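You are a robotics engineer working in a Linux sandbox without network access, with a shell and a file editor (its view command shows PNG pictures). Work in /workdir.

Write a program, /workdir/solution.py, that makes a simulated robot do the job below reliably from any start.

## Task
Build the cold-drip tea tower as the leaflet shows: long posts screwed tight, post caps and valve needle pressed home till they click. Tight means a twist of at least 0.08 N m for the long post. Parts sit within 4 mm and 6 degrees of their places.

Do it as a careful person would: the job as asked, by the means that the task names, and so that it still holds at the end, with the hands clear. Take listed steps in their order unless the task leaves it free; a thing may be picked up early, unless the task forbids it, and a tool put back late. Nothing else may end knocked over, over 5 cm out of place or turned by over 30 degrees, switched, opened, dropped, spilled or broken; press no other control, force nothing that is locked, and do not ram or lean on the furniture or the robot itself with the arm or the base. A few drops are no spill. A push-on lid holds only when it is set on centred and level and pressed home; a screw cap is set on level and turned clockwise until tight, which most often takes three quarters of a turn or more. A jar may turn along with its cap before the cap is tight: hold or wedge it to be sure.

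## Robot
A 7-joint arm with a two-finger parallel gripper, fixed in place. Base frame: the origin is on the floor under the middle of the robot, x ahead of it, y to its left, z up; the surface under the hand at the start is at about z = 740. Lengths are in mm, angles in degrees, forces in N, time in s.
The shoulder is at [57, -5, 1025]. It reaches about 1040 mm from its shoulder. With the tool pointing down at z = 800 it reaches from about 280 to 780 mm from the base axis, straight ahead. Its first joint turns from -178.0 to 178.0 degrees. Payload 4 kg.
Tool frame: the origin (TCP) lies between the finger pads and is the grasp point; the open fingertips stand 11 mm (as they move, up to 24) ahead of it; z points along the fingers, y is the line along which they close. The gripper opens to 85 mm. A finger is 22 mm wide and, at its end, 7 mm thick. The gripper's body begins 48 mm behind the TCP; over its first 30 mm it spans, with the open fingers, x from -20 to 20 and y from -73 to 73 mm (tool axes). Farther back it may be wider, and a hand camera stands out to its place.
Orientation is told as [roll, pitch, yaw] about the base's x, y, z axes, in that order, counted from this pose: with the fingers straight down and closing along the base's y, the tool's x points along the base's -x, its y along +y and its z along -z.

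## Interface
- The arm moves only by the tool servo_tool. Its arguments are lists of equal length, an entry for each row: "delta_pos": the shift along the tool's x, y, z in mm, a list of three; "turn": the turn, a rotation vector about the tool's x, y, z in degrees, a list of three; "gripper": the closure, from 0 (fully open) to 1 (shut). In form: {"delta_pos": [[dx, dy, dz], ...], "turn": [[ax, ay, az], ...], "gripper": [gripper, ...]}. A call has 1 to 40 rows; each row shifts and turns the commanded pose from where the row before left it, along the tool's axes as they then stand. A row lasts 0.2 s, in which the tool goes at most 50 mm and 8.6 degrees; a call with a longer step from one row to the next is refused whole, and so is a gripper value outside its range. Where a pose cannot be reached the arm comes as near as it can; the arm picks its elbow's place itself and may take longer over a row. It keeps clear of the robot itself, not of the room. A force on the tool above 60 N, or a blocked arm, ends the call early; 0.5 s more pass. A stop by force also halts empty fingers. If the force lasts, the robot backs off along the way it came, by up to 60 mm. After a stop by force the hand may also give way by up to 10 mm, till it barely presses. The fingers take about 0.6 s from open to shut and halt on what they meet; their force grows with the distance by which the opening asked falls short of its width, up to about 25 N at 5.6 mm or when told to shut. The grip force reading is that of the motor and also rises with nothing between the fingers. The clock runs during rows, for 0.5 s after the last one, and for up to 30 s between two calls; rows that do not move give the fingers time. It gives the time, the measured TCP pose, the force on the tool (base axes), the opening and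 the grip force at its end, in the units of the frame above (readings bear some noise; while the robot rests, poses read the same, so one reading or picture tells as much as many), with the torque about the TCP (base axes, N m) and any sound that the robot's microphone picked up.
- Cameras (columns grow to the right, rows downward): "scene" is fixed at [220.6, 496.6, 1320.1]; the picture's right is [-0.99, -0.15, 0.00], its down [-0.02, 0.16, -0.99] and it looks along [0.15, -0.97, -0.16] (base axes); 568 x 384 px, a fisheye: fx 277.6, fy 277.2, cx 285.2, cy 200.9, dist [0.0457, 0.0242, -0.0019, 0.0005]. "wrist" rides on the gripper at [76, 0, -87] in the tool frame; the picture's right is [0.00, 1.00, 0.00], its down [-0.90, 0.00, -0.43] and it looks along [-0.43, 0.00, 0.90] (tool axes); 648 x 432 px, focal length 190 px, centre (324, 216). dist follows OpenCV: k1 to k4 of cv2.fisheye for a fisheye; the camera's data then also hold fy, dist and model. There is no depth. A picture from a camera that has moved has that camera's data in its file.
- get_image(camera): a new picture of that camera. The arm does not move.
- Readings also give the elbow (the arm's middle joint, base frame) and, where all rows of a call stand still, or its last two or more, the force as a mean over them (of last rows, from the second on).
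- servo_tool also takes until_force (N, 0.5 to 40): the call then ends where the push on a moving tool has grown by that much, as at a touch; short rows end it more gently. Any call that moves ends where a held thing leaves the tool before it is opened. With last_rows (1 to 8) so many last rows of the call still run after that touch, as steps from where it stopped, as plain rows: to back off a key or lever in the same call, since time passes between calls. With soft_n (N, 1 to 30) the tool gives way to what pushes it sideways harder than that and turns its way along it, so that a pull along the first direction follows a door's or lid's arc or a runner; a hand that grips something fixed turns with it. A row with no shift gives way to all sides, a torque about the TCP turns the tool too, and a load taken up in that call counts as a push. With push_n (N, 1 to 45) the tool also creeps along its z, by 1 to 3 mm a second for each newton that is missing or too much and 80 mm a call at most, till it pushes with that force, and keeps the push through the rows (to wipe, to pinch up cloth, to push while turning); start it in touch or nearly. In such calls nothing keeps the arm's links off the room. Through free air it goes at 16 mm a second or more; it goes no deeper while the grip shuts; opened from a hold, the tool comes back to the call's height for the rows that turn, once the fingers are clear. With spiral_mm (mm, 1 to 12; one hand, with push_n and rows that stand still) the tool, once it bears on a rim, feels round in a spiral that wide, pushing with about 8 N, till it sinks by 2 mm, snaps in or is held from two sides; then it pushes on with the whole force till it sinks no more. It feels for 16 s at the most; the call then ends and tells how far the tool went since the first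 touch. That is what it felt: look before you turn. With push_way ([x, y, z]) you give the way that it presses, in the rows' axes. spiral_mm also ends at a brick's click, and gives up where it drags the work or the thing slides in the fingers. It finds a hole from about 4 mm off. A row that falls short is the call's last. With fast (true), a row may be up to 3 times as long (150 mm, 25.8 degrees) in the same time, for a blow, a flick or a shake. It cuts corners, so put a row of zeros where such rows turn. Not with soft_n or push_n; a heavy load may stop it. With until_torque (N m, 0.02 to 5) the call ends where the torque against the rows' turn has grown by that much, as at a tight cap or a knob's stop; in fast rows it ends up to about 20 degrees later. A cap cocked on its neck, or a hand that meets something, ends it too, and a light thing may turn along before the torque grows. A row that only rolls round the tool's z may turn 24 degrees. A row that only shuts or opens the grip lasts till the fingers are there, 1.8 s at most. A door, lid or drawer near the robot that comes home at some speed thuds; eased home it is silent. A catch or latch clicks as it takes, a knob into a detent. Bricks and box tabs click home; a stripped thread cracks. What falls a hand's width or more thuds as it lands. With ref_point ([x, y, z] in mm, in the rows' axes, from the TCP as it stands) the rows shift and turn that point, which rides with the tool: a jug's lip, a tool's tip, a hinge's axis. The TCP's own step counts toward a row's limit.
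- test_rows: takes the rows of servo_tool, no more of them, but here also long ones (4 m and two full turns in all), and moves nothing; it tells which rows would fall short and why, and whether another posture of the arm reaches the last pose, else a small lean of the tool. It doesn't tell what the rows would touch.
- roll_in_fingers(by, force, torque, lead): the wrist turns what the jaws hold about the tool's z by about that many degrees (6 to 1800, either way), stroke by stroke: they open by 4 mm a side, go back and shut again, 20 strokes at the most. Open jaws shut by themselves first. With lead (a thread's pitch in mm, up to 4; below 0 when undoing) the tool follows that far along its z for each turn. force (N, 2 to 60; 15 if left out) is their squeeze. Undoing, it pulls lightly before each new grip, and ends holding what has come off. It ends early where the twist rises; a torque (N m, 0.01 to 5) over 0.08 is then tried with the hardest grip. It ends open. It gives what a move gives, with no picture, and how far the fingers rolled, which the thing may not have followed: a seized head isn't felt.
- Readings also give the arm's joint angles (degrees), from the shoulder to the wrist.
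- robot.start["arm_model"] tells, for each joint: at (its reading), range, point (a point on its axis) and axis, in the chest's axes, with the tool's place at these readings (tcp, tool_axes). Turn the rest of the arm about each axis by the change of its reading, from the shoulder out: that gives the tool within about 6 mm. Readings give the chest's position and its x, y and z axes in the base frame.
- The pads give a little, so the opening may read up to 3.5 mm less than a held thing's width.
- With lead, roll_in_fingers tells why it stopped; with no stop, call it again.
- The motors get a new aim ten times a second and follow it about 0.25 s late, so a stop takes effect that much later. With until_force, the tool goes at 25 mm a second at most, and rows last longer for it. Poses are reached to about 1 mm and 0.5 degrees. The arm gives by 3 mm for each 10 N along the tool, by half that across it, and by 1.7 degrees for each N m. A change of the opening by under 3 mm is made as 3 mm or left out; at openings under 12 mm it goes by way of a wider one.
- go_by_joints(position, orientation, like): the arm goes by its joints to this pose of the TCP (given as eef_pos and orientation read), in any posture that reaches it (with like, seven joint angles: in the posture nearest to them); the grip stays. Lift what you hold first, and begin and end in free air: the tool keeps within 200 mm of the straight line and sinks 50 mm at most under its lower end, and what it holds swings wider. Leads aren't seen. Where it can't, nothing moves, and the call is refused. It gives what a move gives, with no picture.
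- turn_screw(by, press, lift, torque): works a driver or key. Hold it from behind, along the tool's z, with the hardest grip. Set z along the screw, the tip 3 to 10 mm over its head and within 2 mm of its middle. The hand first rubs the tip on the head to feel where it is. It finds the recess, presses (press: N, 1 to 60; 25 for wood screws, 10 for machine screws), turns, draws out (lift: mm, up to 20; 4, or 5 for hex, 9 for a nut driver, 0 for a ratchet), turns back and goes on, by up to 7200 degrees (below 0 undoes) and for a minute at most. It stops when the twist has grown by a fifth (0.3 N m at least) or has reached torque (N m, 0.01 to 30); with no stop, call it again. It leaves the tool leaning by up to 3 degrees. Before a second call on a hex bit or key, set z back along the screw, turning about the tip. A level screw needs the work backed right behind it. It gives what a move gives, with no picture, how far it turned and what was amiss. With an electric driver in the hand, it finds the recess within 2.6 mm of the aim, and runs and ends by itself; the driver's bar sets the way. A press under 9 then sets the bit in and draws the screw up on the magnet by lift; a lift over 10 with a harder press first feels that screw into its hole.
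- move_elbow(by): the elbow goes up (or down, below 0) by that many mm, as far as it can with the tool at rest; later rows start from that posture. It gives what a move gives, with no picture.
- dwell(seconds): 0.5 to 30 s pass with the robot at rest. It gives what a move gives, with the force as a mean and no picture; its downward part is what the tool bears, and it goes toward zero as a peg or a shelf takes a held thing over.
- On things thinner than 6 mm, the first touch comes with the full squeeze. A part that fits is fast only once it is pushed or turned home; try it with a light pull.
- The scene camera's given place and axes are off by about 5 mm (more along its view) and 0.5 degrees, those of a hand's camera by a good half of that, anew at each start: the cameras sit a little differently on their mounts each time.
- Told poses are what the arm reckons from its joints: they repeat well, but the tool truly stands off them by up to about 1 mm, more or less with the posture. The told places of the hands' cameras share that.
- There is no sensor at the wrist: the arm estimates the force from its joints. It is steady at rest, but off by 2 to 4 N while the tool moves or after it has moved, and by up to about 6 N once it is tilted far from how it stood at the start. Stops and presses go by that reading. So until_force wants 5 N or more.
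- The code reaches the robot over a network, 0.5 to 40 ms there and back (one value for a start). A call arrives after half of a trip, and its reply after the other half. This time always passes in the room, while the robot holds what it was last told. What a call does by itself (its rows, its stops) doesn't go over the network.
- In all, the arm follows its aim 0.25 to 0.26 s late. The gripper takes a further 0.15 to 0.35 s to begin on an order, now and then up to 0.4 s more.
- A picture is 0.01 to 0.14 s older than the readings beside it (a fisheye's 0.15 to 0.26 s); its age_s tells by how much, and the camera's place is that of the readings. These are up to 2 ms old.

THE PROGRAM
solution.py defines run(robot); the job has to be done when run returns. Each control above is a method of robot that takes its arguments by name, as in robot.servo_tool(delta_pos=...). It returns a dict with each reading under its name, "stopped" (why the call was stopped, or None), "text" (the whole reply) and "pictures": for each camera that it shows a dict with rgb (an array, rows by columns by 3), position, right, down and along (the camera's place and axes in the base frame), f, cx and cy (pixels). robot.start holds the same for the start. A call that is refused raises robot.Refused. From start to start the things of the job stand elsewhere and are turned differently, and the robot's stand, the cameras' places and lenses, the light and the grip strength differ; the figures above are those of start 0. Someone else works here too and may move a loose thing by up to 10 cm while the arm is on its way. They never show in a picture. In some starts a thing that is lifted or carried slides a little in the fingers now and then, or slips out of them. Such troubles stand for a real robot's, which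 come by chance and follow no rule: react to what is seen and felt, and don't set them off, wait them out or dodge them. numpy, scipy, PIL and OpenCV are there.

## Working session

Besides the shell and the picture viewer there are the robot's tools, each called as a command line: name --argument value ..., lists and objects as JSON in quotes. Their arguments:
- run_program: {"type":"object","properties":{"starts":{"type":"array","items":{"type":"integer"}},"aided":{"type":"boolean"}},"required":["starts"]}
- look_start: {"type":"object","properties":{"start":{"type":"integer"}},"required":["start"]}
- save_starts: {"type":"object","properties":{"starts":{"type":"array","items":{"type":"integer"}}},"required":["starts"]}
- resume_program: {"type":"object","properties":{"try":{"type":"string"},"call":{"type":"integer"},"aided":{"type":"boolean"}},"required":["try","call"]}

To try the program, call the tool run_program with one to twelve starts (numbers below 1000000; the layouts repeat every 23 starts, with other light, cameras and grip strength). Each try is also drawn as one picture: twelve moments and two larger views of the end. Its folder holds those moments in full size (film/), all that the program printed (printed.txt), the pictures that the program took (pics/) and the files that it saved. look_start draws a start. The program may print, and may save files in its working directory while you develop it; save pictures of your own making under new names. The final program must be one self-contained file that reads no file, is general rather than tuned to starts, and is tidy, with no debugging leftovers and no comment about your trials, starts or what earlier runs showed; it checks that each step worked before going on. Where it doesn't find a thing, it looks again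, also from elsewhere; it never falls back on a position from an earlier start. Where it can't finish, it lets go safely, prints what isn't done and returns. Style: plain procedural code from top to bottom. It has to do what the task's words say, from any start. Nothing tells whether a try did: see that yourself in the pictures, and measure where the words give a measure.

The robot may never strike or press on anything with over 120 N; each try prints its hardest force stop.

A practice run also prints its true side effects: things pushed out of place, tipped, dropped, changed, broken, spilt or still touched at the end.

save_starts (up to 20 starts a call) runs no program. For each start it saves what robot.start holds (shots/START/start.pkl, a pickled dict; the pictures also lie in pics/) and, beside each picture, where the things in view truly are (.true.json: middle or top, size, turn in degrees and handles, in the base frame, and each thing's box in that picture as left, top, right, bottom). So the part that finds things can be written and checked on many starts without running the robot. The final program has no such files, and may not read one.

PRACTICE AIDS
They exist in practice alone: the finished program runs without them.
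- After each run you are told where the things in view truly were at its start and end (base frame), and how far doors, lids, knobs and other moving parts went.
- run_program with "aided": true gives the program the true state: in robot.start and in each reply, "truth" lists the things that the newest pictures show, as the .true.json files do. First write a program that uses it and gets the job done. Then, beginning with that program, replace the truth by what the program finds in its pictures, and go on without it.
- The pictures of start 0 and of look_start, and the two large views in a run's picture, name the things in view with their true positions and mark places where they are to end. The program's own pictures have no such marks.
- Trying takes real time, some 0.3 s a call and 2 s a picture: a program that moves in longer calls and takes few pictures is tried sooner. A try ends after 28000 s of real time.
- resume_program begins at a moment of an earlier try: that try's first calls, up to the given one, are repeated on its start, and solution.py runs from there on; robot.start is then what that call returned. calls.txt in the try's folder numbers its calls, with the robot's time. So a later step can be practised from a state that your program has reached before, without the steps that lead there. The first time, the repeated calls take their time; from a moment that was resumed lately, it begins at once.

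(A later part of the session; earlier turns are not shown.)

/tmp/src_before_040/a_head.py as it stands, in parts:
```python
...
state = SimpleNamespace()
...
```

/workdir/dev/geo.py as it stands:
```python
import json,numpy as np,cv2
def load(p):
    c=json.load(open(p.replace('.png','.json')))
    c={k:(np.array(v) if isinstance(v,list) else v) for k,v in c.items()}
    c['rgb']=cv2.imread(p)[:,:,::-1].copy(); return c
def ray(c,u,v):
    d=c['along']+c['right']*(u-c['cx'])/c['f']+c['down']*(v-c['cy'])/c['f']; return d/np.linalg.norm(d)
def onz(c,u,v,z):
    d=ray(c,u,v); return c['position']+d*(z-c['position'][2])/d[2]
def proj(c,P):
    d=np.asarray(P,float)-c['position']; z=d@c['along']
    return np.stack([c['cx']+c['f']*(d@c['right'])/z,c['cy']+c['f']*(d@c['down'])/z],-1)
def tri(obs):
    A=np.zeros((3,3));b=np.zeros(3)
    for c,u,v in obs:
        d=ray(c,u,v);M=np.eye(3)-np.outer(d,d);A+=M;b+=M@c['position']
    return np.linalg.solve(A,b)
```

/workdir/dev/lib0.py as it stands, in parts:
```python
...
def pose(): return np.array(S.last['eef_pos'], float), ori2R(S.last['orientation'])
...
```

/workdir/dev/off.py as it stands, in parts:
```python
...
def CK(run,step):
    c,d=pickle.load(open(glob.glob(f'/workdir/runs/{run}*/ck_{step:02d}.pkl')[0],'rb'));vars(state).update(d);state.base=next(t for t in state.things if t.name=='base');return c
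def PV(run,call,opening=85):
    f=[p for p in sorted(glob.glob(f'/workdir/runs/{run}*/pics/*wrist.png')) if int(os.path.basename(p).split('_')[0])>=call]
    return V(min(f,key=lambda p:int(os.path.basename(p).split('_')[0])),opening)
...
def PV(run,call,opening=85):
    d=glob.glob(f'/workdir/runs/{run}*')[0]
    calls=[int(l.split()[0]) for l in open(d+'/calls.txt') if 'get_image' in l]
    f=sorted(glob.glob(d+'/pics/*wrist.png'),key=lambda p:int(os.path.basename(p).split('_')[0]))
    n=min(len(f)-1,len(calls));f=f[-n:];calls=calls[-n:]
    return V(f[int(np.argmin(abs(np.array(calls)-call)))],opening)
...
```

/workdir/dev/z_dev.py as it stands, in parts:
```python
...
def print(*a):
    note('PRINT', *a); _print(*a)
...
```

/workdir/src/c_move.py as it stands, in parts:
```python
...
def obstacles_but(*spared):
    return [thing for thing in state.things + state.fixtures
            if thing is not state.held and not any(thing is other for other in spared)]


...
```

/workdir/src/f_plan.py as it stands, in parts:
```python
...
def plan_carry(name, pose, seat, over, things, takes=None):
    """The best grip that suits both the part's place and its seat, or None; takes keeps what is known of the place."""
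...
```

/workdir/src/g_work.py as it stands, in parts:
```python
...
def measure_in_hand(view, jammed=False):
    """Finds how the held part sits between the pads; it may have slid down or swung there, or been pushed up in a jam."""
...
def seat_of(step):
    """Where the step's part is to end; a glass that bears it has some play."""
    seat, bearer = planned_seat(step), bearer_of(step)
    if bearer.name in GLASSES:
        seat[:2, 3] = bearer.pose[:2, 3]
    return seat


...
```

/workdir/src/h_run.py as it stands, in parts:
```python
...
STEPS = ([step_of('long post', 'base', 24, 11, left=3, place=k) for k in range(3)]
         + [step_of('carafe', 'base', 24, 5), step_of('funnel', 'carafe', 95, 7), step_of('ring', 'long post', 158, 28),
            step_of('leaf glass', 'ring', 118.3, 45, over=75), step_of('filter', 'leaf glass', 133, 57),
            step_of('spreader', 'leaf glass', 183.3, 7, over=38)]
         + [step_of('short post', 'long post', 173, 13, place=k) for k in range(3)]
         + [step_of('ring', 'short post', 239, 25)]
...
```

```bash
cd /workdir; cat src/g_work.py src/h_run.py
```

```text
# ---------------------------------------------------------------- taking a part

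def grip_on(part, way):
    return part.pose @ standing(0, 0, 0, way.spin) @ np.linalg.inv(way.hold)


def take_hold(part, way):
    """Comes down over the part, looking twice, and shuts the fingers on it."""
    def give_up(reason):
        set_opening(way.opening)
        move(shifted(grip_on(part, way), [0, 0, way.rise]), 10.0)
        forget(part)
        raise Trouble(reason)

    travel(shifted(grip_on(part, way), [0, 0, way.rise]), way.opening)
    view = look()
    before = part.pose  # dev
    pose, alike = settle([view], part.name, part.pose, 4, covers_of(part))
    gone = [thing for thing in gone_from(view, part.pose[:3, 3]) if thing is not part] + [part] * (not shows(alike, 0.3))
    if gone:
        note('gone', [thing.name for thing in gone], alike)
        for thing in gone:
            forget(thing)
        raise Trouble(f'the {gone[0].name} is not where it was')
    part.pose = pose
    note('  hover', (pose - before)[:3, 3], alike)
    move(shifted(grip_on(part, way), [0, 0, way.rise - 8]))
    if not follow_far(line_to(grip_on(part, way), 5.0), until_force=9):
        if (state.tool - grip_on(part, way))[2, 3] > 2.5:
            give_up('the fingers met something')
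        move_by([0, 0, 0.8])
        part.pose = pose = shifted(pose, [0, 0, (state.tool - grip_on(part, way))[2, 3]])
    on_side = 10 < lean_of(pose) < 170
    spread = [1.5, 1.5, 0, 0, 0, 1.5 if on_side or part.name == 'ring' else 0]
    pose, share = fit([look()], part.name, pose, spread, pose_of(state.tool[:3, 3]) if on_side else None, covers_of(part))
    note('  close', (pose - part.pose)[:3, 3], share, 'off', step_between(state.tool, grip_on(part, way), state.tool))
    if not shows(share, 0.22):
        give_up(f'the {part.name} is not where it was')
    part.pose = pose
    if abs(state.tool - grip_on(part, way))[:3, 3].max() > 0.7:
        move_by((grip_on(part, way) - state.tool)[:3, 3])
    tips = carried(state.tool, [[x, 0, finger_reach(0)] for x in (-11, 11)])[:, 2].min()
    if GRIPS[part.name][1] < 10 and tips < TABLE + 4.5:  # a thin rod holds only if the fingertips reach down to the table
        feel_to(shifted(state.tool, [0, 0, TABLE - 1.5 - tips]), 5, 0.5)
        note('  felt', tips - TABLE, state.reply['eef_pos'], state.reply['wrist_force'], bool(state.reply['stopped']))
    set_opening(0)
    note('  width', state.opening)
    if not -4 < state.opening - GRIPS[part.name][1] < (6 if part.name == 'cap' else 2):
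        give_up('the fingers missed the ' + part.name)
    found = np.linalg.inv(state.tool) @ part.pose @ standing(0, 0, 0, way.spin)
    pads = pose_of([0, 0, finger_reach(state.opening)])
    step = step_between(way.hold, found, pads) * [1, 0, 1, 0, 1, 0]  # the pads centre the part and set it straight
    state.held, state.in_hand = part, nudged(way.hold, step, pads)
    note('  in hand', step)


def measure_in_hand(view, jammed=False):
    """Finds how the held part sits between the pads; it may have slid down or swung there, or been pushed up in a jam."""
    name, expected = state.held.name, held_pose()
    pads = state.tool @ pose_of([0, 0, finger_reach(state.opening) - 4])
    ring = name == 'ring'
    down = -state.tool[2, :3] * [1, 0, 1]

    def doubt(steps):
        slide = steps[..., :3] @ down / max(down @ down, 0.1)
        swing = np.minimum(abs(steps[..., 4]) * (0.008 if jammed or lean_of(state.held.pose) > 15 else 0.03), 0.12 + 0.004 * abs(slide))
        aside = np.linalg.norm(steps[..., :3] - slide[..., None] * down, axis=-1)
        return 0.012 * aside + 0.001 * abs(slide) + 0.03 * np.maximum(-slide - 1, 0) * (not jammed) + swing

    starts = []
    for slide in np.arange(-6 if jammed else 0, min(31, height_of(name) - GRIPS[name][0] * (lean_of(state.held.pose) < 15)), 6):
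        steps = grid_steps({0: span(2, 1), 2: span(3, 0.5) + slide, 4: span(15, 0.75)})
        steps[:, :3] = steps[:, :1] * [1, 0, 0] + steps[:, 2:3] * down
        middle = nudged(np.eye(4), np.r_[slide * down, 0, 0, 0], pads)
        moves = moves_in(pads, steps)
        scores = outline_scores([view], name, middle @ expected, moves @ np.linalg.inv(middle)) - doubt(steps)
        starts.append((scores.max(), moves[scores.argmax()] @ expected))
    fits = [fit([view], name, expected, [0.4, 0.3 + ring, 0.4, 0.3 if ring else 0.15, 0.3, 0.7 if ring else 0], pads, windows=(2, 1.5, 1, 1))]
    fits += [fit([view], name, expected, [0.8, 0.4 + ring, 10, 0.7 if ring else 0.2, 2, 4 if ring else 0], pads, windows=(1.5, 1, 1), first=start)
             for _, start in sorted(starts, key=lambda pair: -pair[0])[:2]]
    merits = [share - doubt(step_between(expected, pose, pads)) - 0.05 * (k > 0) for k, (pose, share) in enumerate(fits)]
    pose, share = fits[int(np.argmax(merits))]
    k = 1 + int(np.argmax(merits[1:]))  # dev
    note('  held', step_between(expected, fits[0][0], pads), fits[0][1], 'free', step_between(expected, fits[k][0], pads), fits[k][1])
    if np.argmax(merits): note('    SLID')  # dev
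    state.in_hand = np.linalg.inv(state.tool) @ pose
    return share


# ---------------------------------------------------------------- setting a part in its seat

# The aims that are tried in turn, as shifts along and across the fingers and as turns; they spread after setbacks.
ASIDES = [(0, 0, 0), (0, 0, 0), (1.2, 0, 0), (-1.2, 0, 0), (0, 1, 0), (0, -1, 0), (0, 0, 1), (0, 0, -1)]


def tower():
    return [thing for thing in state.things if thing.built]


def shift_tower(step, frame):
    for part in tower():
        part.pose = nudged(part.pose, step, frame)


def measure_tower(view, parts, height, spread=1.5, windows=(3, 2, 1.5, 1, 1)):
    """Corrects the tower's place and turn, as they appear at the height, by some of its parts. Tells whether they showed."""
    frame = pose_of([*state.base.pose[:2, 3], height])
    step, share = fit_together([view], [(part.name, part.pose) for part in parts], np.array([spread, spread, 0.8, 0.2, 0.2, 0.5]),
                               frame, covers_near(frame[:3, 3]), windows)
    note('  tower', step, share)
    if shows(share, 0.4):
        shift_tower(step * [1, 1, 0, 0, 0, 1], frame)
    return shows(share, 0.4)


def find_tower():
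    """Looks for the base anew; what is built on it has gone along with it, and the posts tell its turn."""
    base = state.base
    for pictures in (lambda: look_round(base.pose[:3, 3]), sweep):
        views = pictures()
        for found in find_parts(views, {'base': 1}, area_round(base.pose[:3, 3], 260), least=0.3):
            note('tower found', P6(found.pose), P6(base.pose))
            shift_tower(np.r_[(found.pose - base.pose)[:2, 3], 0, 0, 0, 0], np.eye(4))
            marks = [('base marks', base.pose)] + [(part.name, part.pose) for part in tower() if part.name in ('long post', 'short post')]
            frame = pose_of(base.pose[:3, 3])
            shift_tower(max(grid_steps({5: span(60, 1.5)}), key=lambda step: sum(
                outline_scores(views, name, nudged(pose, step, frame), np.eye(4)[None])[0] for name, pose in marks)), frame)
            note('tower turned', P6(base.pose))
            return
    raise Trouble('the base is not in sight')


def planned_seat(step):
    x, y = (0, 0) if step.place is None else POST_PLACES[step.place]
    base = state.base.pose
    return standing(*carried(base, [x, y, step.height]), yaw_of(base))


def bearer_of(step):
    return min((part for part in tower() if part.name == step.bearer), key=lambda part: np.linalg.norm((part.pose - planned_seat(step))[:3, 3]))


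def seat_of(step):
    """Where the step's part is to end; a glass that bears it has some play."""
    seat, bearer = planned_seat(step), bearer_of(step)
    if bearer.name in GLASSES:
        seat[:2, 3] = bearer.pose[:2, 3]
    return seat


def measure_glass(view, glass):
    """Finds where a built glass stands within its play; it keeps near its known place unless another fits clearly better."""
    covers, on_axis = covers_of(glass), standing(*state.base.pose[:2, 3], glass.pose[2, 3])
    other, _ = search([view], glass.name, on_axis, {0: span(2.5, 0.5), 1: span(2.5, 0.5)}, covers=covers)
    near, far = (fit([view], glass.name, start, [0.4, 0.4, 0, 0, 0, 0], covers=covers, windows=(1.5, 1, 1)) for start in (glass.pose, other))
    pose, share = far if far[1] > near[1] + 0.05 else near
    note('  bearer', (near[0] - glass.pose)[:2, 3], near[1], (far[0] - glass.pose)[:2, 3], far[1], 'FAR' * (pose is far[0]))
    if share > 0.35:
        glass.pose = pose


def measure_seat(view, step):
    """Measures the tower by the parts near the seat, then a ring's posts or a bearing glass alone. Tells whether it showed."""
    rim = seat_of(step)[:3, 3] + step.depth * UP
    parts = sorted(tower(), key=lambda part: distance_to(part, rim[None])[0])
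    if not measure_tower(view, parts[:6] + [part for part in parts[6:] if part.name in ('base', 'ring')], rim[2]):
        return False
    bearer = bearer_of(step)
    if step.name == 'ring':
        measure_tower(view, [part for part in parts if part.name == step.bearer], rim[2], 0.6, (1.5, 1, 1))
    elif bearer.name in GLASSES:
        measure_glass(view, bearer)
    return True


def sight_seat(step, part, hold):
    """Measures a seat that the held part will hide: with the empty hand, from the very pose in which it will come back."""
    for _ in range(3):
        _, spin = plan_leave(step.name, seat_of(step), hold, step.over, obstacles_but(part))
        travel(seat_of(step) @ standing(0, 0, step.over, spin) @ np.linalg.inv(hold))
        if measure_seat(look(), step):
            return
        find_tower()
    raise Trouble('the tower cannot be measured')


def tool_for(seat, above=0.0):
    return shifted(seat, [0, 0, above]) @ np.linalg.inv(state.in_hand)


def turn_at(seat, over, short):
    """The held part's turn about its axis that leaves the hand most room at the seat, or else a little short of it."""
    for above in np.arange(0, short + 0.1, 2.5):
        merit, spin = plan_leave(state.held.name, shifted(seat, above * UP), state.in_hand, over, obstacles_but(), margin=-1.5)
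        if merit > -np.inf:
            return standing(0, 0, 0, spin)
    raise Trouble(f'the hand has no room to set the {state.held.name} down')


def lower(seat, depth):
    """Lowers the held part under a force guard, slowly where it passes the rim at the depth over its seat.

    The aim is corrected on the way, by ever less, since each reading has its scatter. Tells how far short it stopped.
    """
    for above, step, gain in ((depth + 11, 4, 1), (depth + 7, 4, 0.5), (depth + 3, 4, 0.33), (depth - 4, 1, 0), (5, 2.5, 0), (-5, 1, 0)):
        foot = pose_of(held_pose()[:3, 3])
        way = step_between(held_pose(), shifted(seat, above * UP), foot) * [gain, gain, 1, gain, gain, gain]
        if way[2] < -1 and feel_to(nudged(state.tool, way, foot), 6, step):
            break
        if gain == 0.33: note('    at', above, step_between(tool_for(seat, above), state.tool, pose_of(held_pose()[:3, 3])))  # dev
    short = held_pose()[2, 3] - seat[2, 3]
    note('    short', short, (held_pose() - seat)[:2, 3], state.reply['wrist_force'], state.reply['torque'])
    return short


def line_up(step, turn, jammed):
    """Looks and moves till the held part hangs upright over its seat. Gives its turn about its axis."""
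    for _ in range(5):
        view, before = look(), state.in_hand
        if not shows(measure_in_hand(view, jammed), 0.2):
            raise Trouble(f'the {step.name} does not sit well in the fingers')
        found = step.hidden or measure_seat(view, step)
        if not found:
            find_tower()
        if not found or abs(step_between(before, state.in_hand, before)).max() > 2:
            turn = turn_at(seat_of(step), step.over, step.left)
        goal = tool_for(seat_of(step) @ turn, step.over)
        off = abs(step_between(state.tool, goal, state.tool))
        if off[3:].max() > 20 or off[:3].max() > 25:
            travel(goal)
        elif off[3:].max() > 0.55 or off[:3].max() > 4:
            move(goal)
        if found and off[3:].max() < 1.5 and off[:3].max() < 4:
            return turn
    raise Trouble(f'the {step.name} cannot be lined up')


def set_in(step):
    """Brings the held part over its seat and lowers it in; where it meets the rim, it looks again and aims anew."""
    turn = turn_at(seat_of(step), step.over, step.left)
    travel(tool_for(seat_of(step) @ turn, step.over))
    for attempt, (x, y, yaw) in enumerate(ASIDES[:8 if step.name == 'ring' else 6]):
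        turn = line_up(step, turn, attempt > 0)
        aside = turn_by([0, 0, yaw_of(state.tool) + 45 * state.setbacks]) @ [x, y, 0] * (1 + state.setbacks % 3 / 2)
        aim = shifted(seat_of(step) @ turn @ standing(0, 0, 0, yaw), aside)
        if -4 < lower(aim, step.depth) < step.left + 2:
            return
        move_by([0, 0, 4], 2.0)
        move_by([0, 0, seat_of(step)[2, 3] + step.over - held_pose()[2, 3]], 10.0)
    raise Trouble(f'the {step.name} does not go into its seat')


def centre_in_seat(step):
    """Draws the held part to the tower's axis, since its play and that of the glass under it would add up."""
    off = (planned_seat(step) - held_pose())[:3, 3] * [1, 1, 0]
    if np.linalg.norm(off) > 1:
        move_by(off, 0.5)
        note('  centred', off, (planned_seat(step) - held_pose())[:2, 3], state.reply['wrist_force'])


def release():
    part = let_go_of()
    set_opening(max(GRIPS[part.name][1] + 8, state.opening + 6))
    return part


def draw_back(part):
    rise = rise_over(part.name, part.pose, np.linalg.inv(state.tool) @ part.pose)
    move_by([0, 0, 10], 5.0)
    move_by([0, 0, rise - 10])


def set_down(spot):
    """Puts the held part on the table or into the hole that it came from."""
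    depth = 3 + (RACK_TOP - RACK_FLOOR) * (state.held.name in RACKED and lean_of(spot) < 15)
    spot = spot @ turn_at(spot, depth + 16, 10)
    travel(tool_for(spot, depth + 16))
    measure_in_hand(look(), True)
    for x, y, _ in ASIDES[1:6] if depth > 3 else ASIDES[:1]:
        move(tool_for(spot, depth + 16), 5.0)
        short = lower(shifted(spot, [x, y, 0]), depth)
        if short < 12:
            break
    part = release()
    draw_back(part)
    part.pose = shifted(spot, (part.pose - spot)[:3, 3] * [1, 1, 0])
    if abs(short) > 3.5 or part.name == 'cap' or min(abs(lean_of(spot) - tilt) for tilt in (0, *RESTS[part.name])) > 1:
        forget(part)


def screw_tight():
    for _ in range(4):
        reply = take(state.robot.roll_in_fingers(by=1500, force=30, torque=0.15, lead=1.0))
        note('  roll', reply['eef_pos'], reply['stopped'], reply['text'].split('\n')[-4:])
        state.closure = 1 - state.opening / 85
        if reply['stopped'] and 'torque asked' in reply['stopped']:
            return
    raise Trouble('the post does not get tight')


def press(way, force):
    """Pushes down by the way or up to the force, then takes the load off again."""
    feel_to(shifted(state.tool, [0, 0, -way]), force, 0.7)
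    note('  pressed', state.reply['eef_pos'], state.reply['wrist_force'], state.clicks)
    for _ in range(3):
        if state.reply['wrist_force'][2] > 7:
            move_by([0, 0, 0.2 * state.reply['wrist_force'][2]], 3.0)
    note('  eased', state.reply['eef_pos'], state.reply['wrist_force'], state.clicks)


def press_with_fingertips(part, force):
    top = carried(part.pose, [0, 0, height_of(part.name)])
    set_opening(0)
    goal = pose_of(top + (finger_reach(0) + 12) * UP, facing(top, arm_terms(state.tool)[3]))
    travel(goal)
    if feel_to(shifted(state.tool, [0, 0, -22])):
        press(20, force)
    move_by([0, 0, 25], 8.0)


def check_seated(part, step):
    """Looks whether the part sits in its seat, in doubt from all sides; if so, it counts as built."""
    left = part.pose = standing(*part.pose[:2, 3], seat_of(step)[2, 3], yaw_of(part.pose))
    spread = [0.8, 0.8, 0, 0, 0, float(part.name == 'ring')]
    for least in (0.45, 0.35):
        views = [look()] if least > 0.4 else look_round(middle_of(part.name, left))
        for view in views:
            measure_seat(view, step)
        starts = left, shifted(left, (seat_of(step) - left)[:3, 3])
        pose, share = max((fit(views, part.name, start, spread, covers=covers_of(part), windows=(2, 1.5, 1, 1)) for start in starts), key=lambda pair: pair[1])
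        note('  seated', (pose - left)[:2, 3], share, 'off seat', (pose - seat_of(step))[:2, 3])
        if shows(share, least) and np.linalg.norm((pose - seat_of(step))[:2, 3]) < 3.8:
            part.pose, part.built = seat_of(step) if part.name in SNUG else pose, True
            return
    forget(part)
    raise Trouble(f'the {part.name} does not sit in its seat')


# ---------------------------------------------------------------- the job

def step_of(name, bearer, height, depth, over=0, left=0, place=None):
    """A step of the leaflet. The part's foot ends at the height over the table and passes its seat's rim
    at the depth over that; over is how high it comes in, and left what remains to be screwed or pressed."""
    return SimpleNamespace(name=name, bearer=bearer, height=height, depth=depth, over=over or depth + 16, left=left, place=place,
                           hidden=name in ('ring', 'spreader', 'lid', *SPOUTED))


STEPS = ([step_of('long post', 'base', 24, 11, left=3, place=k) for k in range(3)]
         + [step_of('carafe', 'base', 24, 5), step_of('funnel', 'carafe', 95, 7), step_of('ring', 'long post', 158, 28),
            step_of('leaf glass', 'ring', 118.3, 45, over=75), step_of('filter', 'leaf glass', 133, 57),
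            step_of('spreader', 'leaf glass', 183.3, 7, over=38)]
         + [step_of('short post', 'long post', 173, 13, place=k) for k in range(3)]
         + [step_of('ring', 'short post', 239, 25)]
         + [step_of('cap', 'short post', 254, 10, left=5, place=k) for k in range(3)]
         + [step_of('water glass', 'ring', 216, 29, over=66), step_of('needle', 'water glass', 219, 11, over=103, left=5),
            step_of('ice grid', 'water glass', 258, 79), step_of('lid', 'water glass', 303, 22, over=45)])


def lift_off(part, way):
    note('  way', AX(part.pose), 'merit', way.merit, 'open', way.opening, 'tilt', lean_of(DOWN4 @ way.hold), 'terms', arm_terms(grip_on(part, way)))
    take_hold(part, way)
    move_by([0, 0, 12], 6.0)
    move_by([0, 0, way.rise - 12])
    if part.name in RACKED:
        measure_in_hand(look())


def free_spots(part, tilt):
    """Poses for the part at a tilt on open stretches of the table within easy reach, the roomiest first."""
    near, far, right, _ = state.area
    places = plane(np.arange(near + 40, far, 20.0), np.arange(right + 90, 480, 20.0), TABLE + 10).reshape(-1, 3)
    radius = np.linalg.norm((places - SHOULDER)[:, :2], axis=1)
    handy = (radius > 300) & (radius < 690) & (np.linalg.norm((places - state.base.pose[:3, 3])[:, :2], axis=1) > 170)
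    places, radius, spots = places[handy], radius[handy], []
    for turn in range(0, 360, 30) if tilt else [0]:
        headings = np.radians(bearing(places.T) + turn)
        along = np.linspace(-0.5, 0.5, 5)[:, None, None] * height_of(part.name) * np.sin(np.radians(tilt))
        axes = places + along * np.c_[np.cos(headings), np.sin(headings), 0 * headings]
        gaps = [distance_to(thing, axes + z * UP) for thing in obstacles_but(part, state.fixtures[0]) for z in (0, 130)]
        gap = np.min(gaps + [axes[..., 0] - near], (0, 1)) - radius_of(part.name)
        merit = np.where(gap > 14, np.minimum(gap, 90) - 0.08 * abs(radius - 480) - 0.1 * abs(turn - 180), -np.inf)
        for _ in range(5 if tilt else 14):
            k = merit.argmax()
            if merit[k] > -np.inf:
                spots.append((merit[k], resting(part.name, *places[k, :2], tilt, np.degrees(headings[k]) if tilt else yaw_of(part.pose))))
                merit[np.linalg.norm(places - places[k], axis=1) < 55] = -np.inf
    return [spot for _, spot in sorted(spots, key=lambda pair: -pair[0])]


def halts_of(part):
    """The tilts at which a part may be put down on its way. A disc that is left steeply on its edge tips upright."""
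    if part.name in DISCS:
        return 0, 72
    if part.name in RACKED + SPOUTED and lean_of(part.pose) > 45:
        return [tilt for tilt in RESTS[part.name] if 0 < tilt < 110]
    return [tilt for tilt in RESTS[part.name] if tilt < 110]


def leads_on(name, spot, step, later):
    """Tells whether a part that is left at the spot can go on to its seat, or at least be stood up."""
    upright = resting(name, *middle_of(name, spot)[:2], 0, 0)
    onward = plan_carry(name, upright if name in DISCS else spot, planned_seat(step), step.over, later)
    if not onward and lean_of(spot) > 45 and name in ('filter', 'ice grid', 'carafe', 'cap'):
        onward = plan_carry(name, spot, upright, 20, later)
    return bool(onward and onward.room > 8)


def put_aside(part, tilts, suits=lambda spot: True):
    """Moves a part to an open spot that suits, at one of the tilts. Tells whether it did."""
    takes, options = {}, []
    for spot in (spot for tilt in tilts for spot in free_spots(part, tilt)):
        way = plan_carry(part.name, part.pose, spot, 20, obstacles_but(part), takes)
        if way and suits(spot):
            options.append((way, spot))
            if way.merit > 6 or len(options) > 4:
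                break
    if options:
        way, spot = max(options, key=lambda option: option[0].merit)
        note('ASIDE', part.name, AX(part.pose), AX(spot), lean_of(spot))
        lift_off(part, way)
        set_down(spot)
    return bool(options)


def put_ready(part, step, later):
    """Moves a part to where it can go on to its seat when the later things stand. Tells whether it did."""
    return put_aside(part, halts_of(part), lambda spot: leads_on(part.name, spot, step, later))


def bring_into_open(part):
    return put_aside(part, [min(RESTS[part.name], key=lambda tilt: abs(tilt - lean_of(part.pose)))])


def make_room_round(part):
    """Moves away the nearest loose neighbour of a part. Tells whether it did."""
    points = carried(part.pose, shape_points(part.name))
    loose = [thing for thing in state.things if not thing.built and thing is not part and distance_to(thing, points).min() < 70]
    return any(bring_into_open(thing) for thing in sorted(loose, key=lambda thing: distance_to(thing, points).min()))


def clear_the_way():
    """Moves aside the loose parts that could not be taken to their seats when their turn comes."""
    ahead = STEPS[state.done:]
    for k, step in enumerate(ahead):
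        if step.place in (None, 2) and step.name not in RACKED:
            for part in [thing for thing in state.things if thing.name == step.name and not thing.built]:
                later = [thing for thing in obstacles_but(part) if thing.name not in KIT or thing.built or thing.name in [s.name for s in ahead[k:]]]
                later += [SimpleNamespace(name=s.name, pose=planned_seat(s)) for s in ahead[:k]]
                way = plan_carry(part.name, part.pose, planned_seat(step), step.over, later)
                if (not way or way.room < 5) and put_ready(part, step, later) and missing():
                    return


def fetch(step):
    """Picks up the handiest part for the step; one that lies awkwardly is first put down in a better way."""
    parts, options = [part for part in state.things if part.name == step.name and not part.built], []
    for part in sorted(parts, key=lambda part: lean_of(part.pose)):
        way = plan_carry(part.name, part.pose, seat_of(step), step.over, obstacles_but(part))
        if way:
            options.append((part, way))
            if way.merit > 12:
                break
    if options:
        part, way = max(options, key=lambda option: option[1].merit)
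        if step.hidden:
            sight_seat(step, part, way.hold)
        lift_off(part, way)
    elif not any(put_ready(part, step, obstacles_but(part)) or bring_into_open(part) or make_room_round(part) for part in parts):
        for part in parts:
            forget(part)
        raise Trouble(f'the {step.name} is out of reach')


def put_back():
    """Sets the held part down where it was taken, or else on a free spot."""
    part = state.held
    measure_in_hand(look(), True)
    spots = [spot for tilt in halts_of(part) for spot in free_spots(part, tilt)]
    near_tower = np.linalg.norm((part.pose - state.base.pose)[:2, 3]) < 90
    for above, spot in itertools.product((0, 10), [part.pose] * (not near_tower) + spots):
        if plan_leave(part.name, shifted(spot, above * UP), state.in_hand, 30, obstacles_but(), margin=-1.5)[0] > -np.inf:
            return set_down(spot)
    raise Trouble(f'there is no place to put the {part.name} down')


def screw_in(step):
    """Screws the held post tight; for that it has to be held by its shaft and from straight above."""
    part = state.held
    if lean_of(state.tool) < 178 or state.opening < 12:
        draw_back(release())
        part.pose = shifted(seat_of(step), [0, 0, step.left])
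        way = plan_take(part.name, part.pose, hold_of(part.name, 0), obstacles_but(part))
        if way.merit == -np.inf:
            raise Trouble('the hand has no room to turn the post')
        take_hold(part, way)
    state.held, part.pose = None, seat_of(step)
    screw_tight()
    draw_back(part)


def press_home(part, clicks):
    """Presses the held cap or needle till one more click is heard, if need be with the fingertips."""
    press(16, 32)
    draw_back(release())
    for force in (36, 40):
        if state.clicks == clicks:
            press_with_fingertips(part, force)
    if state.clicks == clicks:
        raise Trouble(f'the {part.name} did not click')


def do_step(step):
    if state.held:
        put_back()
    for _ in range(4):
        if missing():
            find_again(step.name, seat_of(step))
        if not state.held:
            clear_the_way()
        if not state.held and not missing():
            fetch(step)
    part, clicks = state.held, state.clicks
    if not part:
        raise Trouble(f'the {step.name} cannot be taken')
    set_in(step)
    if step.name == 'long post':
        screw_in(step)
    elif step.left:
        press_home(part, clicks)
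    else:
        if step.name not in SNUG:
            centre_in_seat(step)
        draw_back(release())
    check_seated(part, step)


def build(robot):
    for step in STEPS[state.done:]:
        checkpoint()  # dev
        note('STEP', state.done, step.name)
        for state.setbacks in range(len(LIKED_TURNS)):
            try:
                do_step(step)
                break
            except (Trouble, robot.Refused) as trouble:
                print('Trouble:', trouble)
                if state.setbacks == len(LIKED_TURNS) - 1 or str(trouble).startswith('not found'):
                    raise
        state.done += 1


def stand_clear(robot):
    """Sets down whatever is still held, if need be right below, and lifts the hand clear of the work."""
    def lower_and_release():
        feel_to(shifted(state.tool, [0, 0, TABLE - state.tool[2, 3]]), 6, 5.0)
        draw_back(release())

    def lift_hand():
        terms = arm_terms(state.tool)
        move(tools_from(raised(terms, max(terms[2] + 30, 1000)))[0])

    for action in (put_back, lower_and_release, lift_hand):
        try:
            if state.held or action is lift_hand:
                action()
        except (Trouble, robot.Refused) as trouble:
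            print('Trouble:', trouble)


def run(robot):
    begin(robot)
    try:
        if not restore():  # dev
            straighten_arm()
            survey()
        build(robot)
    except (Trouble, robot.Refused) as trouble:
        print('Stopped:', trouble)
        print('Not done:', ', '.join(step.name for step in STEPS[state.done:]))
    stand_clear(robot)
```

```bash
cd /workdir; cat src/c_move.py; tail -5 runs/049_start115/moves.txt; dmesg 2>/dev/null | tail -5; free -m; cat /sys/fs/cgroup/memory.events 2>/dev/null; cat /sys/fs/cgroup/memory.max
```

```text
# ---------------------------------------------------------------- room for the arm

SHOULDER = np.array([60.0, 0.0, 1024.8])
UPPER_ARM, FOREARM, HAND = 420.8, 314.3, 309.5
DOWN = np.diag([1.0, -1.0, -1.0])
UNTURNED = np.diag([-1.0, 1.0, -1.0])
CORNERS = np.array([(x, y, z) for x in (-1, 1) for y in (-1, 1) for z in (-1, 1)])
MOUNT = pose_of([76.35, 0, -86.0], np.array([[0, 1, 0], [-0.9026, 0, -0.4305], [-0.4305, 0, 0.9026]]).T)


class Trouble(Exception):
    """A step did not go as planned."""


def bearing(point):
    return np.degrees(np.arctan2(point[1], point[0] - SHOULDER[0]))


def facing(point, turn=0.0, tilt=0.0):
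    """The tool's axes over a point: turn 0 has the camera on the far side, tilt leans the fingers toward it."""
    return turn_by([0, 0, bearing(point) + turn]) @ DOWN @ turn_by([0, tilt, 0])


def arm_terms(tool):
    """A tool pose as bearing, radius, height, turn of the wrist and lean; these blend into smooth paths."""
    point = tool[:3, 3]
    rotation = turn_by([0, 0, -bearing(point)]) @ tool[:3, :3] @ DOWN
    lean = unit(np.cross(UP, rotation[:, 2])) * np.degrees(np.arccos(np.clip(rotation[2, 2], -1, 1)))
    turn = yaw_of(turn_by(-lean) @ rotation)
    return np.r_[bearing(point), np.linalg.norm((point - SHOULDER)[:2]), point[2], turn, lean[:2]]


def tools_from(terms):
    terms = np.atleast_2d(terms)
    about = turn_by(terms[:, :1] * UP)
    tools = np.tile(np.eye(4), (len(terms), 1, 1))
    tools[:, :3, :3] = about @ turn_by(np.c_[terms[:, 4:], 0 * terms[:, 0]]) @ turn_by(terms[:, 3:4] * UP) @ DOWN
    tools[:, :3, 3] = about[:, :, 0] * terms[:, 1:2] + [SHOULDER[0], 0, 0] + terms[:, 2:3] * UP
    return tools


def arm_for(tools):
    """For each tool pose, with the elbow up: elbow, wrist, joint angles, and how much reach is to spare.

    Reach counts as used up also where the wrist gets nearly straight, since the arm then loses its sideways aim.
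    """
    wrist = tools[:, :3, 3] - HAND * tools[:, :3, 2]
    x, y, z = (wrist - SHOULDER).T
    far = np.linalg.norm(wrist - SHOULDER, axis=1)
    upper = np.arctan2(np.hypot(x, y), z) - np.arccos(np.clip((UPPER_ARM ** 2 - FOREARM ** 2 + far ** 2) / (2 * far * UPPER_ARM), -1, 1))
    bend = np.arccos(np.clip((far ** 2 - UPPER_ARM ** 2 - FOREARM ** 2) / (2 * UPPER_ARM * FOREARM), -1, 1))
    forearm = Rotation.from_euler('ZY', np.c_[np.arctan2(y, x), upper + bend]).as_matrix()
    hand = forearm.transpose(0, 2, 1) @ tools[:, :3, :3]
    joints = np.degrees(np.c_[np.arctan2(y, x), upper, 0 * x, bend, -np.arctan2(hand[:, 1, 2], hand[:, 0, 2]),
                              np.arccos(np.clip(hand[:, 2, 2], -1, 1)), np.arctan2(hand[:, 2, 1], hand[:, 2, 0])])
    straight = np.minimum(joints[:, 5] - 15, np.hypot(joints[:, 1], joints[:, 5]) - 30)
    spare = np.min([far - 255, 724 - far, 3 * (112 - joints[:, 5]), 3 * straight, 120 - abs(joints[:, 4]), 4 * (joints[:, 1] + 2)], axis=0)
    return SimpleNamespace(elbow=wrist - FOREARM * forearm[:, :, 2], wrist=wrist, joints=joints, spare=spare)


def box_points(low, high, gap):
    grid = np.stack(np.meshgrid(*[np.linspace(a, b, int((b - a) / gap) + 2) for a, b in zip(low, high)]), -1).reshape(-1, 3)
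    return grid[(np.isclose(grid, low) | np.isclose(grid, high)).any(1)]


@cache
def shape_points(name, gap=8.0):
    points = []
    for piece in SHAPES[name]:
        for z in np.linspace(piece.z0, piece.z1, int((piece.z1 - piece.z0) / gap) + 2 if piece.r0 else 0):
            radius = np.interp(z, [piece.z0, piece.z1], [piece.r0, piece.r1])
            angle = np.linspace(0, 2 * np.pi, int(2 * np.pi * radius / gap) + 6, endpoint=False)
            points.append(np.c_[piece.at + radius * np.c_[np.cos(angle), np.sin(angle)], z + 0 * angle])
    return np.concatenate(points)


@cache
def hand_points(opening, gap=9.0):
    """Points all over the hand and its camera, in the tool's frame."""
    boxes = list(gripper_boxes(opening)) + [((57, -17, -120), (102, 17, -79)), ((30, -9, -128), (70, 9, -97)),
                                            ((-61, -19, -122), (-28, 19, -79)), ((30, -47, -172), (85, 47, -140))]
    return np.concatenate([box_points(low, high, gap if high[2] > -85 else 1.6 * gap) for low, high in boxes])


def distance_to_shape(shape, points):
    x, y, z = np.moveaxis(points, -1, 0)
    nearest = np.full(z.shape, np.inf)
    for piece in shape:
        if piece.r0:
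            radius = np.hypot(x - piece.at[0], y - piece.at[1])
            side = radius - np.interp(z, [piece.z0, piece.z1], [piece.r0, piece.r1])
            side = np.maximum(side, piece.bore - radius) if piece.bore else side
            height = np.maximum(piece.z0 - z, z - piece.z1)
            nearest = np.minimum(nearest, np.hypot(np.maximum(side, 0), np.maximum(height, 0)) + np.minimum(np.maximum(side, height), 0))
    return nearest


def distance_to(thing, points):
    local = (points - thing.pose[:3, 3]) @ thing.pose[:3, :3]
    if thing.name not in SHAPES:
        beyond = abs(local) - thing.half_size
        return np.linalg.norm(np.maximum(beyond, 0), axis=-1) + np.minimum(beyond.max(-1), 0)
    return distance_to_shape(SHAPES[thing.name], local)


def bounds_of(thing):
    points = carried(thing.pose, shape_points(thing.name) if thing.name in SHAPES else CORNERS * thing.half_size)
    return points.min(0), points.max(0)


def room(tools, points, obstacles, enough=30.0):
    """The free room round the arm, and round the points that ride on the tool, at each of the tool's poses."""
    arm = arm_for(tools)
    ends = np.stack([np.tile(SHOULDER, (len(tools), 1)), arm.elbow, arm.wrist, tools[:, :3, 3] - 170 * tools[:, :3, 2]], 1)
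    along = np.linspace(0, 1, 12)[:, None]
    clouds = [((1 - along) * ends[:, k, None] + along * ends[:, k + 1, None], thickness) for k, thickness in enumerate((65, 60, 47))]
    clouds.append((points @ tools[:, :3, :3].transpose(0, 2, 1) + tools[:, None, :3, 3], 0))
    bounds = np.array([bounds_of(thing) for thing in obstacles]).reshape(-1, 2, 3)
    free = np.full(len(tools), enough)
    for cloud, thickness in clouds:
        axes = np.ascontiguousarray(cloud.reshape(-1, 3).T)
        lows, highs = bounds[:, 0] - enough - thickness, bounds[:, 1] + enough + thickness
        for k in np.flatnonzero(((lows < axes.max(1)) & (highs > axes.min(1))).all(1)):
            near = np.flatnonzero(((axes > lows[k, :, None]) & (axes < highs[k, :, None])).all(0))
            np.minimum.at(free, near // cloud.shape[1], distance_to(obstacles[k], axes[:, near].T) - thickness)
    return free


def missing():
    counts = {name: count - sum(thing.name == name for thing in state.things) for name, count in KIT.items()}
    return {name: count for name, count in counts.items() if count > 0}


def safe_height():
    """The height over which the hand clears all loose parts, also a missing one that stands on something."""
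    return TABLE + max([112] + [height_of(name) + 35 for name in missing()])


def obstacles_but(*spared):
    return [thing for thing in state.things + state.fixtures
            if thing is not state.held and not any(thing is other for other in spared)]


def blend(first, last, step=25.0):
    """Tool poses on the way between two sets of arm terms, about a step apart."""
    change = abs(last - first)
    length = max(np.linalg.norm([np.radians(change[0]) * max(first[1], last[1]), *change[1:3]]),
                 5.6 * (abs(last[0] + last[3] - first[0] - first[3]) + np.linalg.norm(change[4:])))
    return tools_from(np.linspace(first, last, int(length / step) + 2)[1:])


def raised(terms, height):
    """The terms at another height, drawn in or pushed out as far as the reach asks."""
    options = np.tile(terms, (61, 1))
    options[:, 1] += np.r_[0, np.outer(np.arange(5, 155, 5), [-1, 1]).ravel()]
    options[:, 2] = height
    return options[np.argmax(arm_for(tools_from(options)).spare > 0)]


def riding_points():
    """Points all over the hand and its load, in the tool's frame."""
    points = hand_points(state.opening, 14.0)
    return np.r_[points, carried(state.in_hand, shape_points(state.held.name, 12.0))] if state.held else points


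def plan_route(start, goal):
    """Up, across and down, no higher than it takes to keep the hand and its load well clear."""
    points, obstacles = riding_points(), obstacles_but() + state.maybe_there
    ends = room(tools_from([start, goal]), points, obstacles)

    def clear(first, last, wanted):
        tools = blend(first, last)
        return arm_for(tools).spare.min() > -8 and room(tools, points, obstacles).min() >= wanted

    def high(terms):
        return carried(tools_from(terms)[0], points)[:, 2].min() > safe_height() - 4

    def straight_up(terms, wanted):
        stops = [terms]
        for height in np.arange(terms[2] + 30, 1280, 30):
            higher = raised(terms, height)
            if not clear(stops[-1], higher, wanted):
                break
            stops.append(higher)
        return stops

    def aslant(terms, wanted):
        random = np.random.default_rng(0)
        options = terms + random.uniform([-16, -150, 30, 0, 0, 0], [16, 150, 280, 0, 0, 0], (80, 6))
        options[:, 4:] *= random.uniform(0, 1, (80, 1))
        return list(itertools.islice((option for option in options if high(option) and clear(terms, option, wanted)), 6))

    for wanted, straight in ((25, True), (12, True), (12, False), (4, True), (4, False)):
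        stops = []
        for terms, free in zip((start, goal), ends):
            least = min(wanted, free - 1.5)
            above = straight_up(terms, least)[int(free < wanted):] + ([] if straight else aslant(terms, least))
            stops.append(list(filter(high, above)))
        pairs = [(a, b) for a in stops[0] for b in stops[1] if abs(a[2] - b[2]) <= 15 or a is stops[0][0] or b is stops[1][0] or not straight]
        for first, last in sorted(pairs, key=lambda pair: pair[0][2] + pair[1][2])[:150]:
            if clear(first, last, wanted):
                return [start, first, last, goal]
    raise Trouble('there is no clear way for the arm')


# ---------------------------------------------------------------- moving

def take(reply):
    state.reply = reply
    rotation = Rotation.from_euler('xyz', reply['orientation'], degrees=True).as_matrix() @ UNTURNED
    state.tool = pose_of(reply['eef_pos'], rotation)
    state.opening = reply['gripper_width']
    state.clicks += any('heard' in line and 'snap' in line for line in reply['text'].splitlines())
    heard(reply)  # dev
    return reply


def held_pose():
    return state.tool @ state.in_hand


def let_go_of():
    part = state.held
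    part.pose, state.held = held_pose(), None
    return part


def forget(thing):
    """Marks a thing as missing; the search for it will begin where it was last."""
    state.things = [other for other in state.things if other is not thing]
    state.last_seen = thing.pose


def check_hold(width):
    """Checks that the fingers still hold the part at the width that they had; a post may have slid down to its pin."""
    part = state.held
    if 'left the tool' in (state.reply['stopped'] or '') or state.opening < 3:
        forget(let_go_of())
        raise Trouble(f'the {part.name} slipped out of the fingers')
    if state.opening < width - 4:
        tips = carried(np.linalg.inv(state.in_hand), finger_reach(width) * UP)[2]
        slides = [piece.z0 + 2 - tips for piece in SHAPES[part.name] if piece.z0 > tips and 2 * piece.r0 < state.opening + 3]
        state.in_hand = state.in_hand @ pose_of(-min(slides, default=0) * UP)
        note('NOTE slid to', state.opening)


def follow(tools, settle=0, **guard):
    """Takes the tool through the poses, one row each. Tells whether it got to the end without a stop."""
    tools = np.array([state.tool, *tools] + [tools[-1]] * settle)
    steps = np.linalg.inv(tools[:-1]) @ tools[1:]
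    for first in range(0, len(steps), 40):
        rows, width = steps[first:first + 40], state.opening
        reply = take(state.robot.servo_tool(delta_pos=rows[:, :3, 3].tolist(), turn=turn_of(rows[:, :3, :3]).tolist(),
                                            gripper=[state.closure] * len(rows), **guard))
        if state.held:
            check_hold(width)
        if reply['stopped']:
            return False
    return True


def line_to(goal, step):
    shift, turn = goal[:3, 3] - state.tool[:3, 3], turn_of(goal[:3, :3] @ state.tool[:3, :3].T)
    count = int(max(np.linalg.norm(shift) / step, np.linalg.norm(turn) / min(8, step))) + 1
    return [pose_of(state.tool[:3, 3] + part * shift, turn_by(part * turn) @ state.tool[:3, :3])
            for part in np.linspace(0, 1, count + 1)[1:]]


def follow_far(tools, **guard):
    """Follows a long way. The elbow is put up where it swings so far aside that it comes low or might flip the wrist."""
    nearly_straight = arm_for(np.array(tools)).joints[:, 5].min() < 33
    rows = 5 if nearly_straight else 7 if min(lean_of(tool) for tool in tools) < 150 else len(tools)
    for first in range(0, len(tools), rows):
        if not follow(tools[first:first + rows], settle=1, **guard):
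            return False
        aside = arm_for(state.tool[None]).elbow[0] - state.reply['elbow']
        allowed = 40 if state.reply['joint angles'][5] < 26 else 100 if state.reply['elbow'][2] < 1230 else np.inf
        if np.linalg.norm(aside) > allowed:
            j = state.reply['joint angles']  # dev
            take(state.robot.move_elbow(by=aside[2] + 10))
            note('  elbow', aside, arm_for(state.tool[None]).elbow[0] - state.reply['elbow'], j, state.reply['joint angles'])
    return True


def go_through(tools):
    """Moves through free air."""
    if not follow_far(tools):
        raise Trouble('the arm was stopped: ' + state.reply['stopped'])
    if np.linalg.norm((state.tool - tools[-1])[:3, 3]) > 20:
        raise Trouble('the arm fell short of its goal')


def move(goal, step=20.0):
    go_through(line_to(goal, step))


def move_by(shift, step=20.0):
    move(shifted(state.tool, shift), step)


def feel_to(goal, force=6.0, step=1.5):
    """Moves slowly toward the goal till the tool meets something. Tells whether it did."""
    return not follow(line_to(goal, step), until_force=force)


def travel(goal, opening=None):
    """Goes to the goal by a clear way, and there opens the fingers if asked."""
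    start = arm_terms(state.tool)
    last_joint = state.reply['joint angles'][6]
    start[3] = last_joint + wrapped(start[3] - last_joint)
    stops = plan_route(start, arm_terms(goal))
    go_through([tool for first, last in zip(stops, stops[1:]) if first is not last
                for tool in blend(first, last, 30.0 if state.held else 44.0)])
    if opening:
        set_opening(opening)


def set_opening(opening):
    state.closure = float(np.clip(1 - opening / 85, 0, 1))
    follow([state.tool])


def look():
    """A picture from the wrist; the camera's place also tells the tool's more finely than the readings do."""
    view = view_of(state.robot.get_image(camera='wrist')['pictures']['wrist'], None, state.opening)
    view.tool = state.tool = view.told @ np.linalg.inv(MOUNT)
    return view


def box(name, pose, half_size):
    return SimpleNamespace(name=name, pose=pose, half_size=np.array(half_size, float))


def begin(robot):
    state.robot, state.mount, state.closure = robot, np.zeros(7), 0.0
    state.things, state.held, state.clicks, state.done, state.setbacks = [], None, 0, 0, 0
    state.first_views, state.maybe_there = [], []
    state.fixtures = [box('table', pose_of([600, 0, TABLE - 50]), [2000, 2000, 50])]
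    take(robot.start)


def straighten_arm():
    """Brings the arm into the posture that all plans assume: elbow up and last joint in the middle of its range."""
    move_by([0, 0, max(1050 - state.tool[2, 3], 0)])
    take(state.robot.move_elbow(by=300))
    goal = tools_from(raised(arm_terms(state.tool) * [1, 1, 1, 0, 0, 0], 1050))
    orientation = Rotation.from_matrix(goal[0, :3, :3] @ UNTURNED).as_euler('xyz', degrees=True)
    take(state.robot.go_by_joints(position=goal[0, :3, 3].tolist(), orientation=orientation.tolist(), like=arm_for(goal).joints[0].tolist()))
159 servo_tool 23 522.0 [667.6, 176.8, 762.4] [0.0, 0.0, -126.2] J [14.0, 60.2, -4.7, 61.2, 4.8, 58.8, 34.9] E [414.8, 82.9, 1234.1] F [-1.8, 1.3, 0.4] 72.0 None []
161 servo_tool 1 523.7 [667.6, 176.9, 762.9] [0.0, 0.0, -126.2] J [14.1, 60.2, -4.7, 61.2, 4.8, 58.8, 34.9] E [414.8, 82.9, 1234.1] F [-2.4, 1.2, 0.5] 53.1 None []
162 servo_tool 4 525.0 [668.0, 176.6, 773.4] [0.1, 0.0, -126.2] J [14.1, 59.3, -4.8, 61.0, 4.8, 59.9, 34.9] E [412.0, 83.0, 1239.9] F [-2.0, 0.6, -1.5] 53.1 None []
163 servo_tool 7 527.0 [667.3, 176.5, 877.4] [-0.2, 0.1, -126.2] J [13.8, 52.6, -5.5, 55.1, 4.4, 72.5, 35.4] E [386.0, 74.0, 1281.1] F [-0.9, 1.2, -2.3] 53.1 None []
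164 servo_tool 18 531.1 [549.2, -88.1, 965.3] [0.1, 0.0, -150.2] J [-9.4, 29.2, 1.5, 82.7, -0.7, 68.1, 40.7] E [262.0, -38.9, 1392.1] F [0.5, 2.9, -0.8] 53.1 None []
               total        used        free      shared  buff/cache   available
Mem:            3984         378        3534          13         309        3606
Swap:              0           0           0cat: /sys/fs/cgroup/memory.max: No such file or directory
```

```bash
cd /workdir; cat > dev/q.py <<'E'
exec(open('dev/off.py').read())
import resource,time
CK('049_start115',5)
v=PV('049_start115',165,53.1)
state.tool=v.tool; state.opening=53.1
ring=min([t for t in state.things if t.name=='ring' and not t.built],key=lambda t:np.linalg.norm(t.pose[:2,3]-[627,207]))
way=plan_carry('ring',ring.pose,seat_of(STEPS[5]),STEPS[5].over,obstacles_but(ring))
state.held,state.in_hand=ring,way.hold
print(resource.getrusage(0).ru_maxrss//1024)
t=time.time()
print(measure_in_hand(v))
print(time.time()-t,resource.getrusage(0).ru_maxrss//1024)
E
python dev/q.py; ls -la runs/049_start115/ ; ls -la runs/039_start65 | head -30; tail -3 runs/039_start65/log.txt; tail -3 runs/039_start65/calls.txt; ulimit -a
```

```text
113
  held [ 0.26 -0.03 -0.03  0.06 -0.21 -0.05] 0.909102167956488 free [ 0.45 -0.05 -0.08  0.03 -0.3  -0.25] 0.9112435652439195
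0.909102167956488
0.22476482391357422 173
total 1696
drwxr-xr-x   4 agent agent    4096 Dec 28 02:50 .
drwxr-xr-x 131 agent agent    4096 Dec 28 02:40 ..
-rw-r--r--   1 agent agent    3620 Jan  1  1970 calls.txt
-rw-r--r--   1 agent agent   11064 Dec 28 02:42 ck_00.pkl
-rw-r--r--   1 agent agent   11234 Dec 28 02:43 ck_01.pkl
-rw-r--r--   1 agent agent   11234 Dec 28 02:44 ck_02.pkl
-rw-r--r--   1 agent agent   11234 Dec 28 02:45 ck_03.pkl
-rw-r--r--   1 agent agent   11234 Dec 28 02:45 ck_04.pkl
-rw-r--r--   1 agent agent   11234 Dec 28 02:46 ck_05.pkl
drwxr-xr-x   2 agent agent    4096 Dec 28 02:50 film
-rw-r--r--   1 agent agent 1491755 Jan  1  1970 film.png
-rw-r--r--   1 agent agent    6329 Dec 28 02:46 log.txt
-rw-r--r--   1 agent agent   20657 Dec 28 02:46 moves.txt
drwxr-xr-x   2 agent agent    4096 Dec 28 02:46 pics
-rw-r--r--   1 agent agent       0 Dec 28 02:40 printed.txt
-rw-r--r--   1 agent agent  110456 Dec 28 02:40 solution.py
total 1612
drwxr-xr-x   4 agent agent    4096 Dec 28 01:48 .
drwxr-xr-x 131 agent agent    4096 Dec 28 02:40 ..
-rw-r--r--   1 agent agent    7052 Jan  1  1970 calls.txt
-rw-r--r--   1 agent agent   10337 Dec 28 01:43 ck_00.pkl
-rw-r--r--   1 agent agent   10507 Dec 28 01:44 ck_01.pkl
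-rw-r--r--   1 agent agent   10507 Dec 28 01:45 ck_02.pkl
-rw-r--r--   1 agent agent   10507 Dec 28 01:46 ck_03.pkl
-rw-r--r--   1 agent agent   10507 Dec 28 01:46 ck_04.pkl
-rw-r--r--   1 agent agent   10507 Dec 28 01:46 ck_05.pkl
-rw-r--r--   1 agent agent   10507 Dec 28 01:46 ck_06.pkl
-rw-r--r--   1 agent agent   10507 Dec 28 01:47 ck_07.pkl
-rw-r--r--   1 agent agent   10507 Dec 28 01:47 ck_08.pkl
-rw-r--r--   1 agent agent   10507 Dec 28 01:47 ck_09.pkl
-rw-r--r--   1 agent agent   10508 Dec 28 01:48 ck_10.pkl
-rw-r--r--   1 agent agent   10508 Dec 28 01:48 ck_11.pkl
drwxr-xr-x   2 agent agent    4096 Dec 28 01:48 film
-rw-r--r--   1 agent agent 1298586 Jan  1  1970 film.png
-rw-r--r--   1 agent agent   11363 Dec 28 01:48 log.txt
-rw-r--r--   1 agent agent   41282 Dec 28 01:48 moves.txt
drwxr-xr-x   2 agent agent    4096 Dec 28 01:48 pics
-rw-r--r--   1 agent agent      51 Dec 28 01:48 printed.txt
-rw-r--r--   1 agent agent  108051 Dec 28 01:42 solution.py
[305]   in hand [-0.5  0.   0.1 -0.  -0.2 -0. ]
[307]     STOP FORCED: the held thing left the tool
[307] PRINT Trouble: the short post slipped out of the fingers
314 733.5 s get_image
315 736.6 s servo_tool
316 736.6 s get_image
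real-time non-blocking time  (microseconds, -R) unlimited
core file size              (blocks, -c) 0
data seg size               (kbytes, -d) unlimited
scheduling priority                 (-e) 0
file size                   (blocks, -f) unlimited
pending signals                     (-i) 15873
max locked memory           (kbytes, -l) 8192
max memory size             (kbytes, -m) unlimited
open files                          (-n) 20000
pipe size                (512 bytes, -p) 8
POSIX message queues         (bytes, -q) 819200
real-time priority                  (-r) 0
stack size                  (kbytes, -s) 8192
cpu time                   (seconds, -t) unlimited
max user processes                  (-u) 15873
virtual memory              (kbytes, -v) unlimited
file locks                          (-x) unlimited
```

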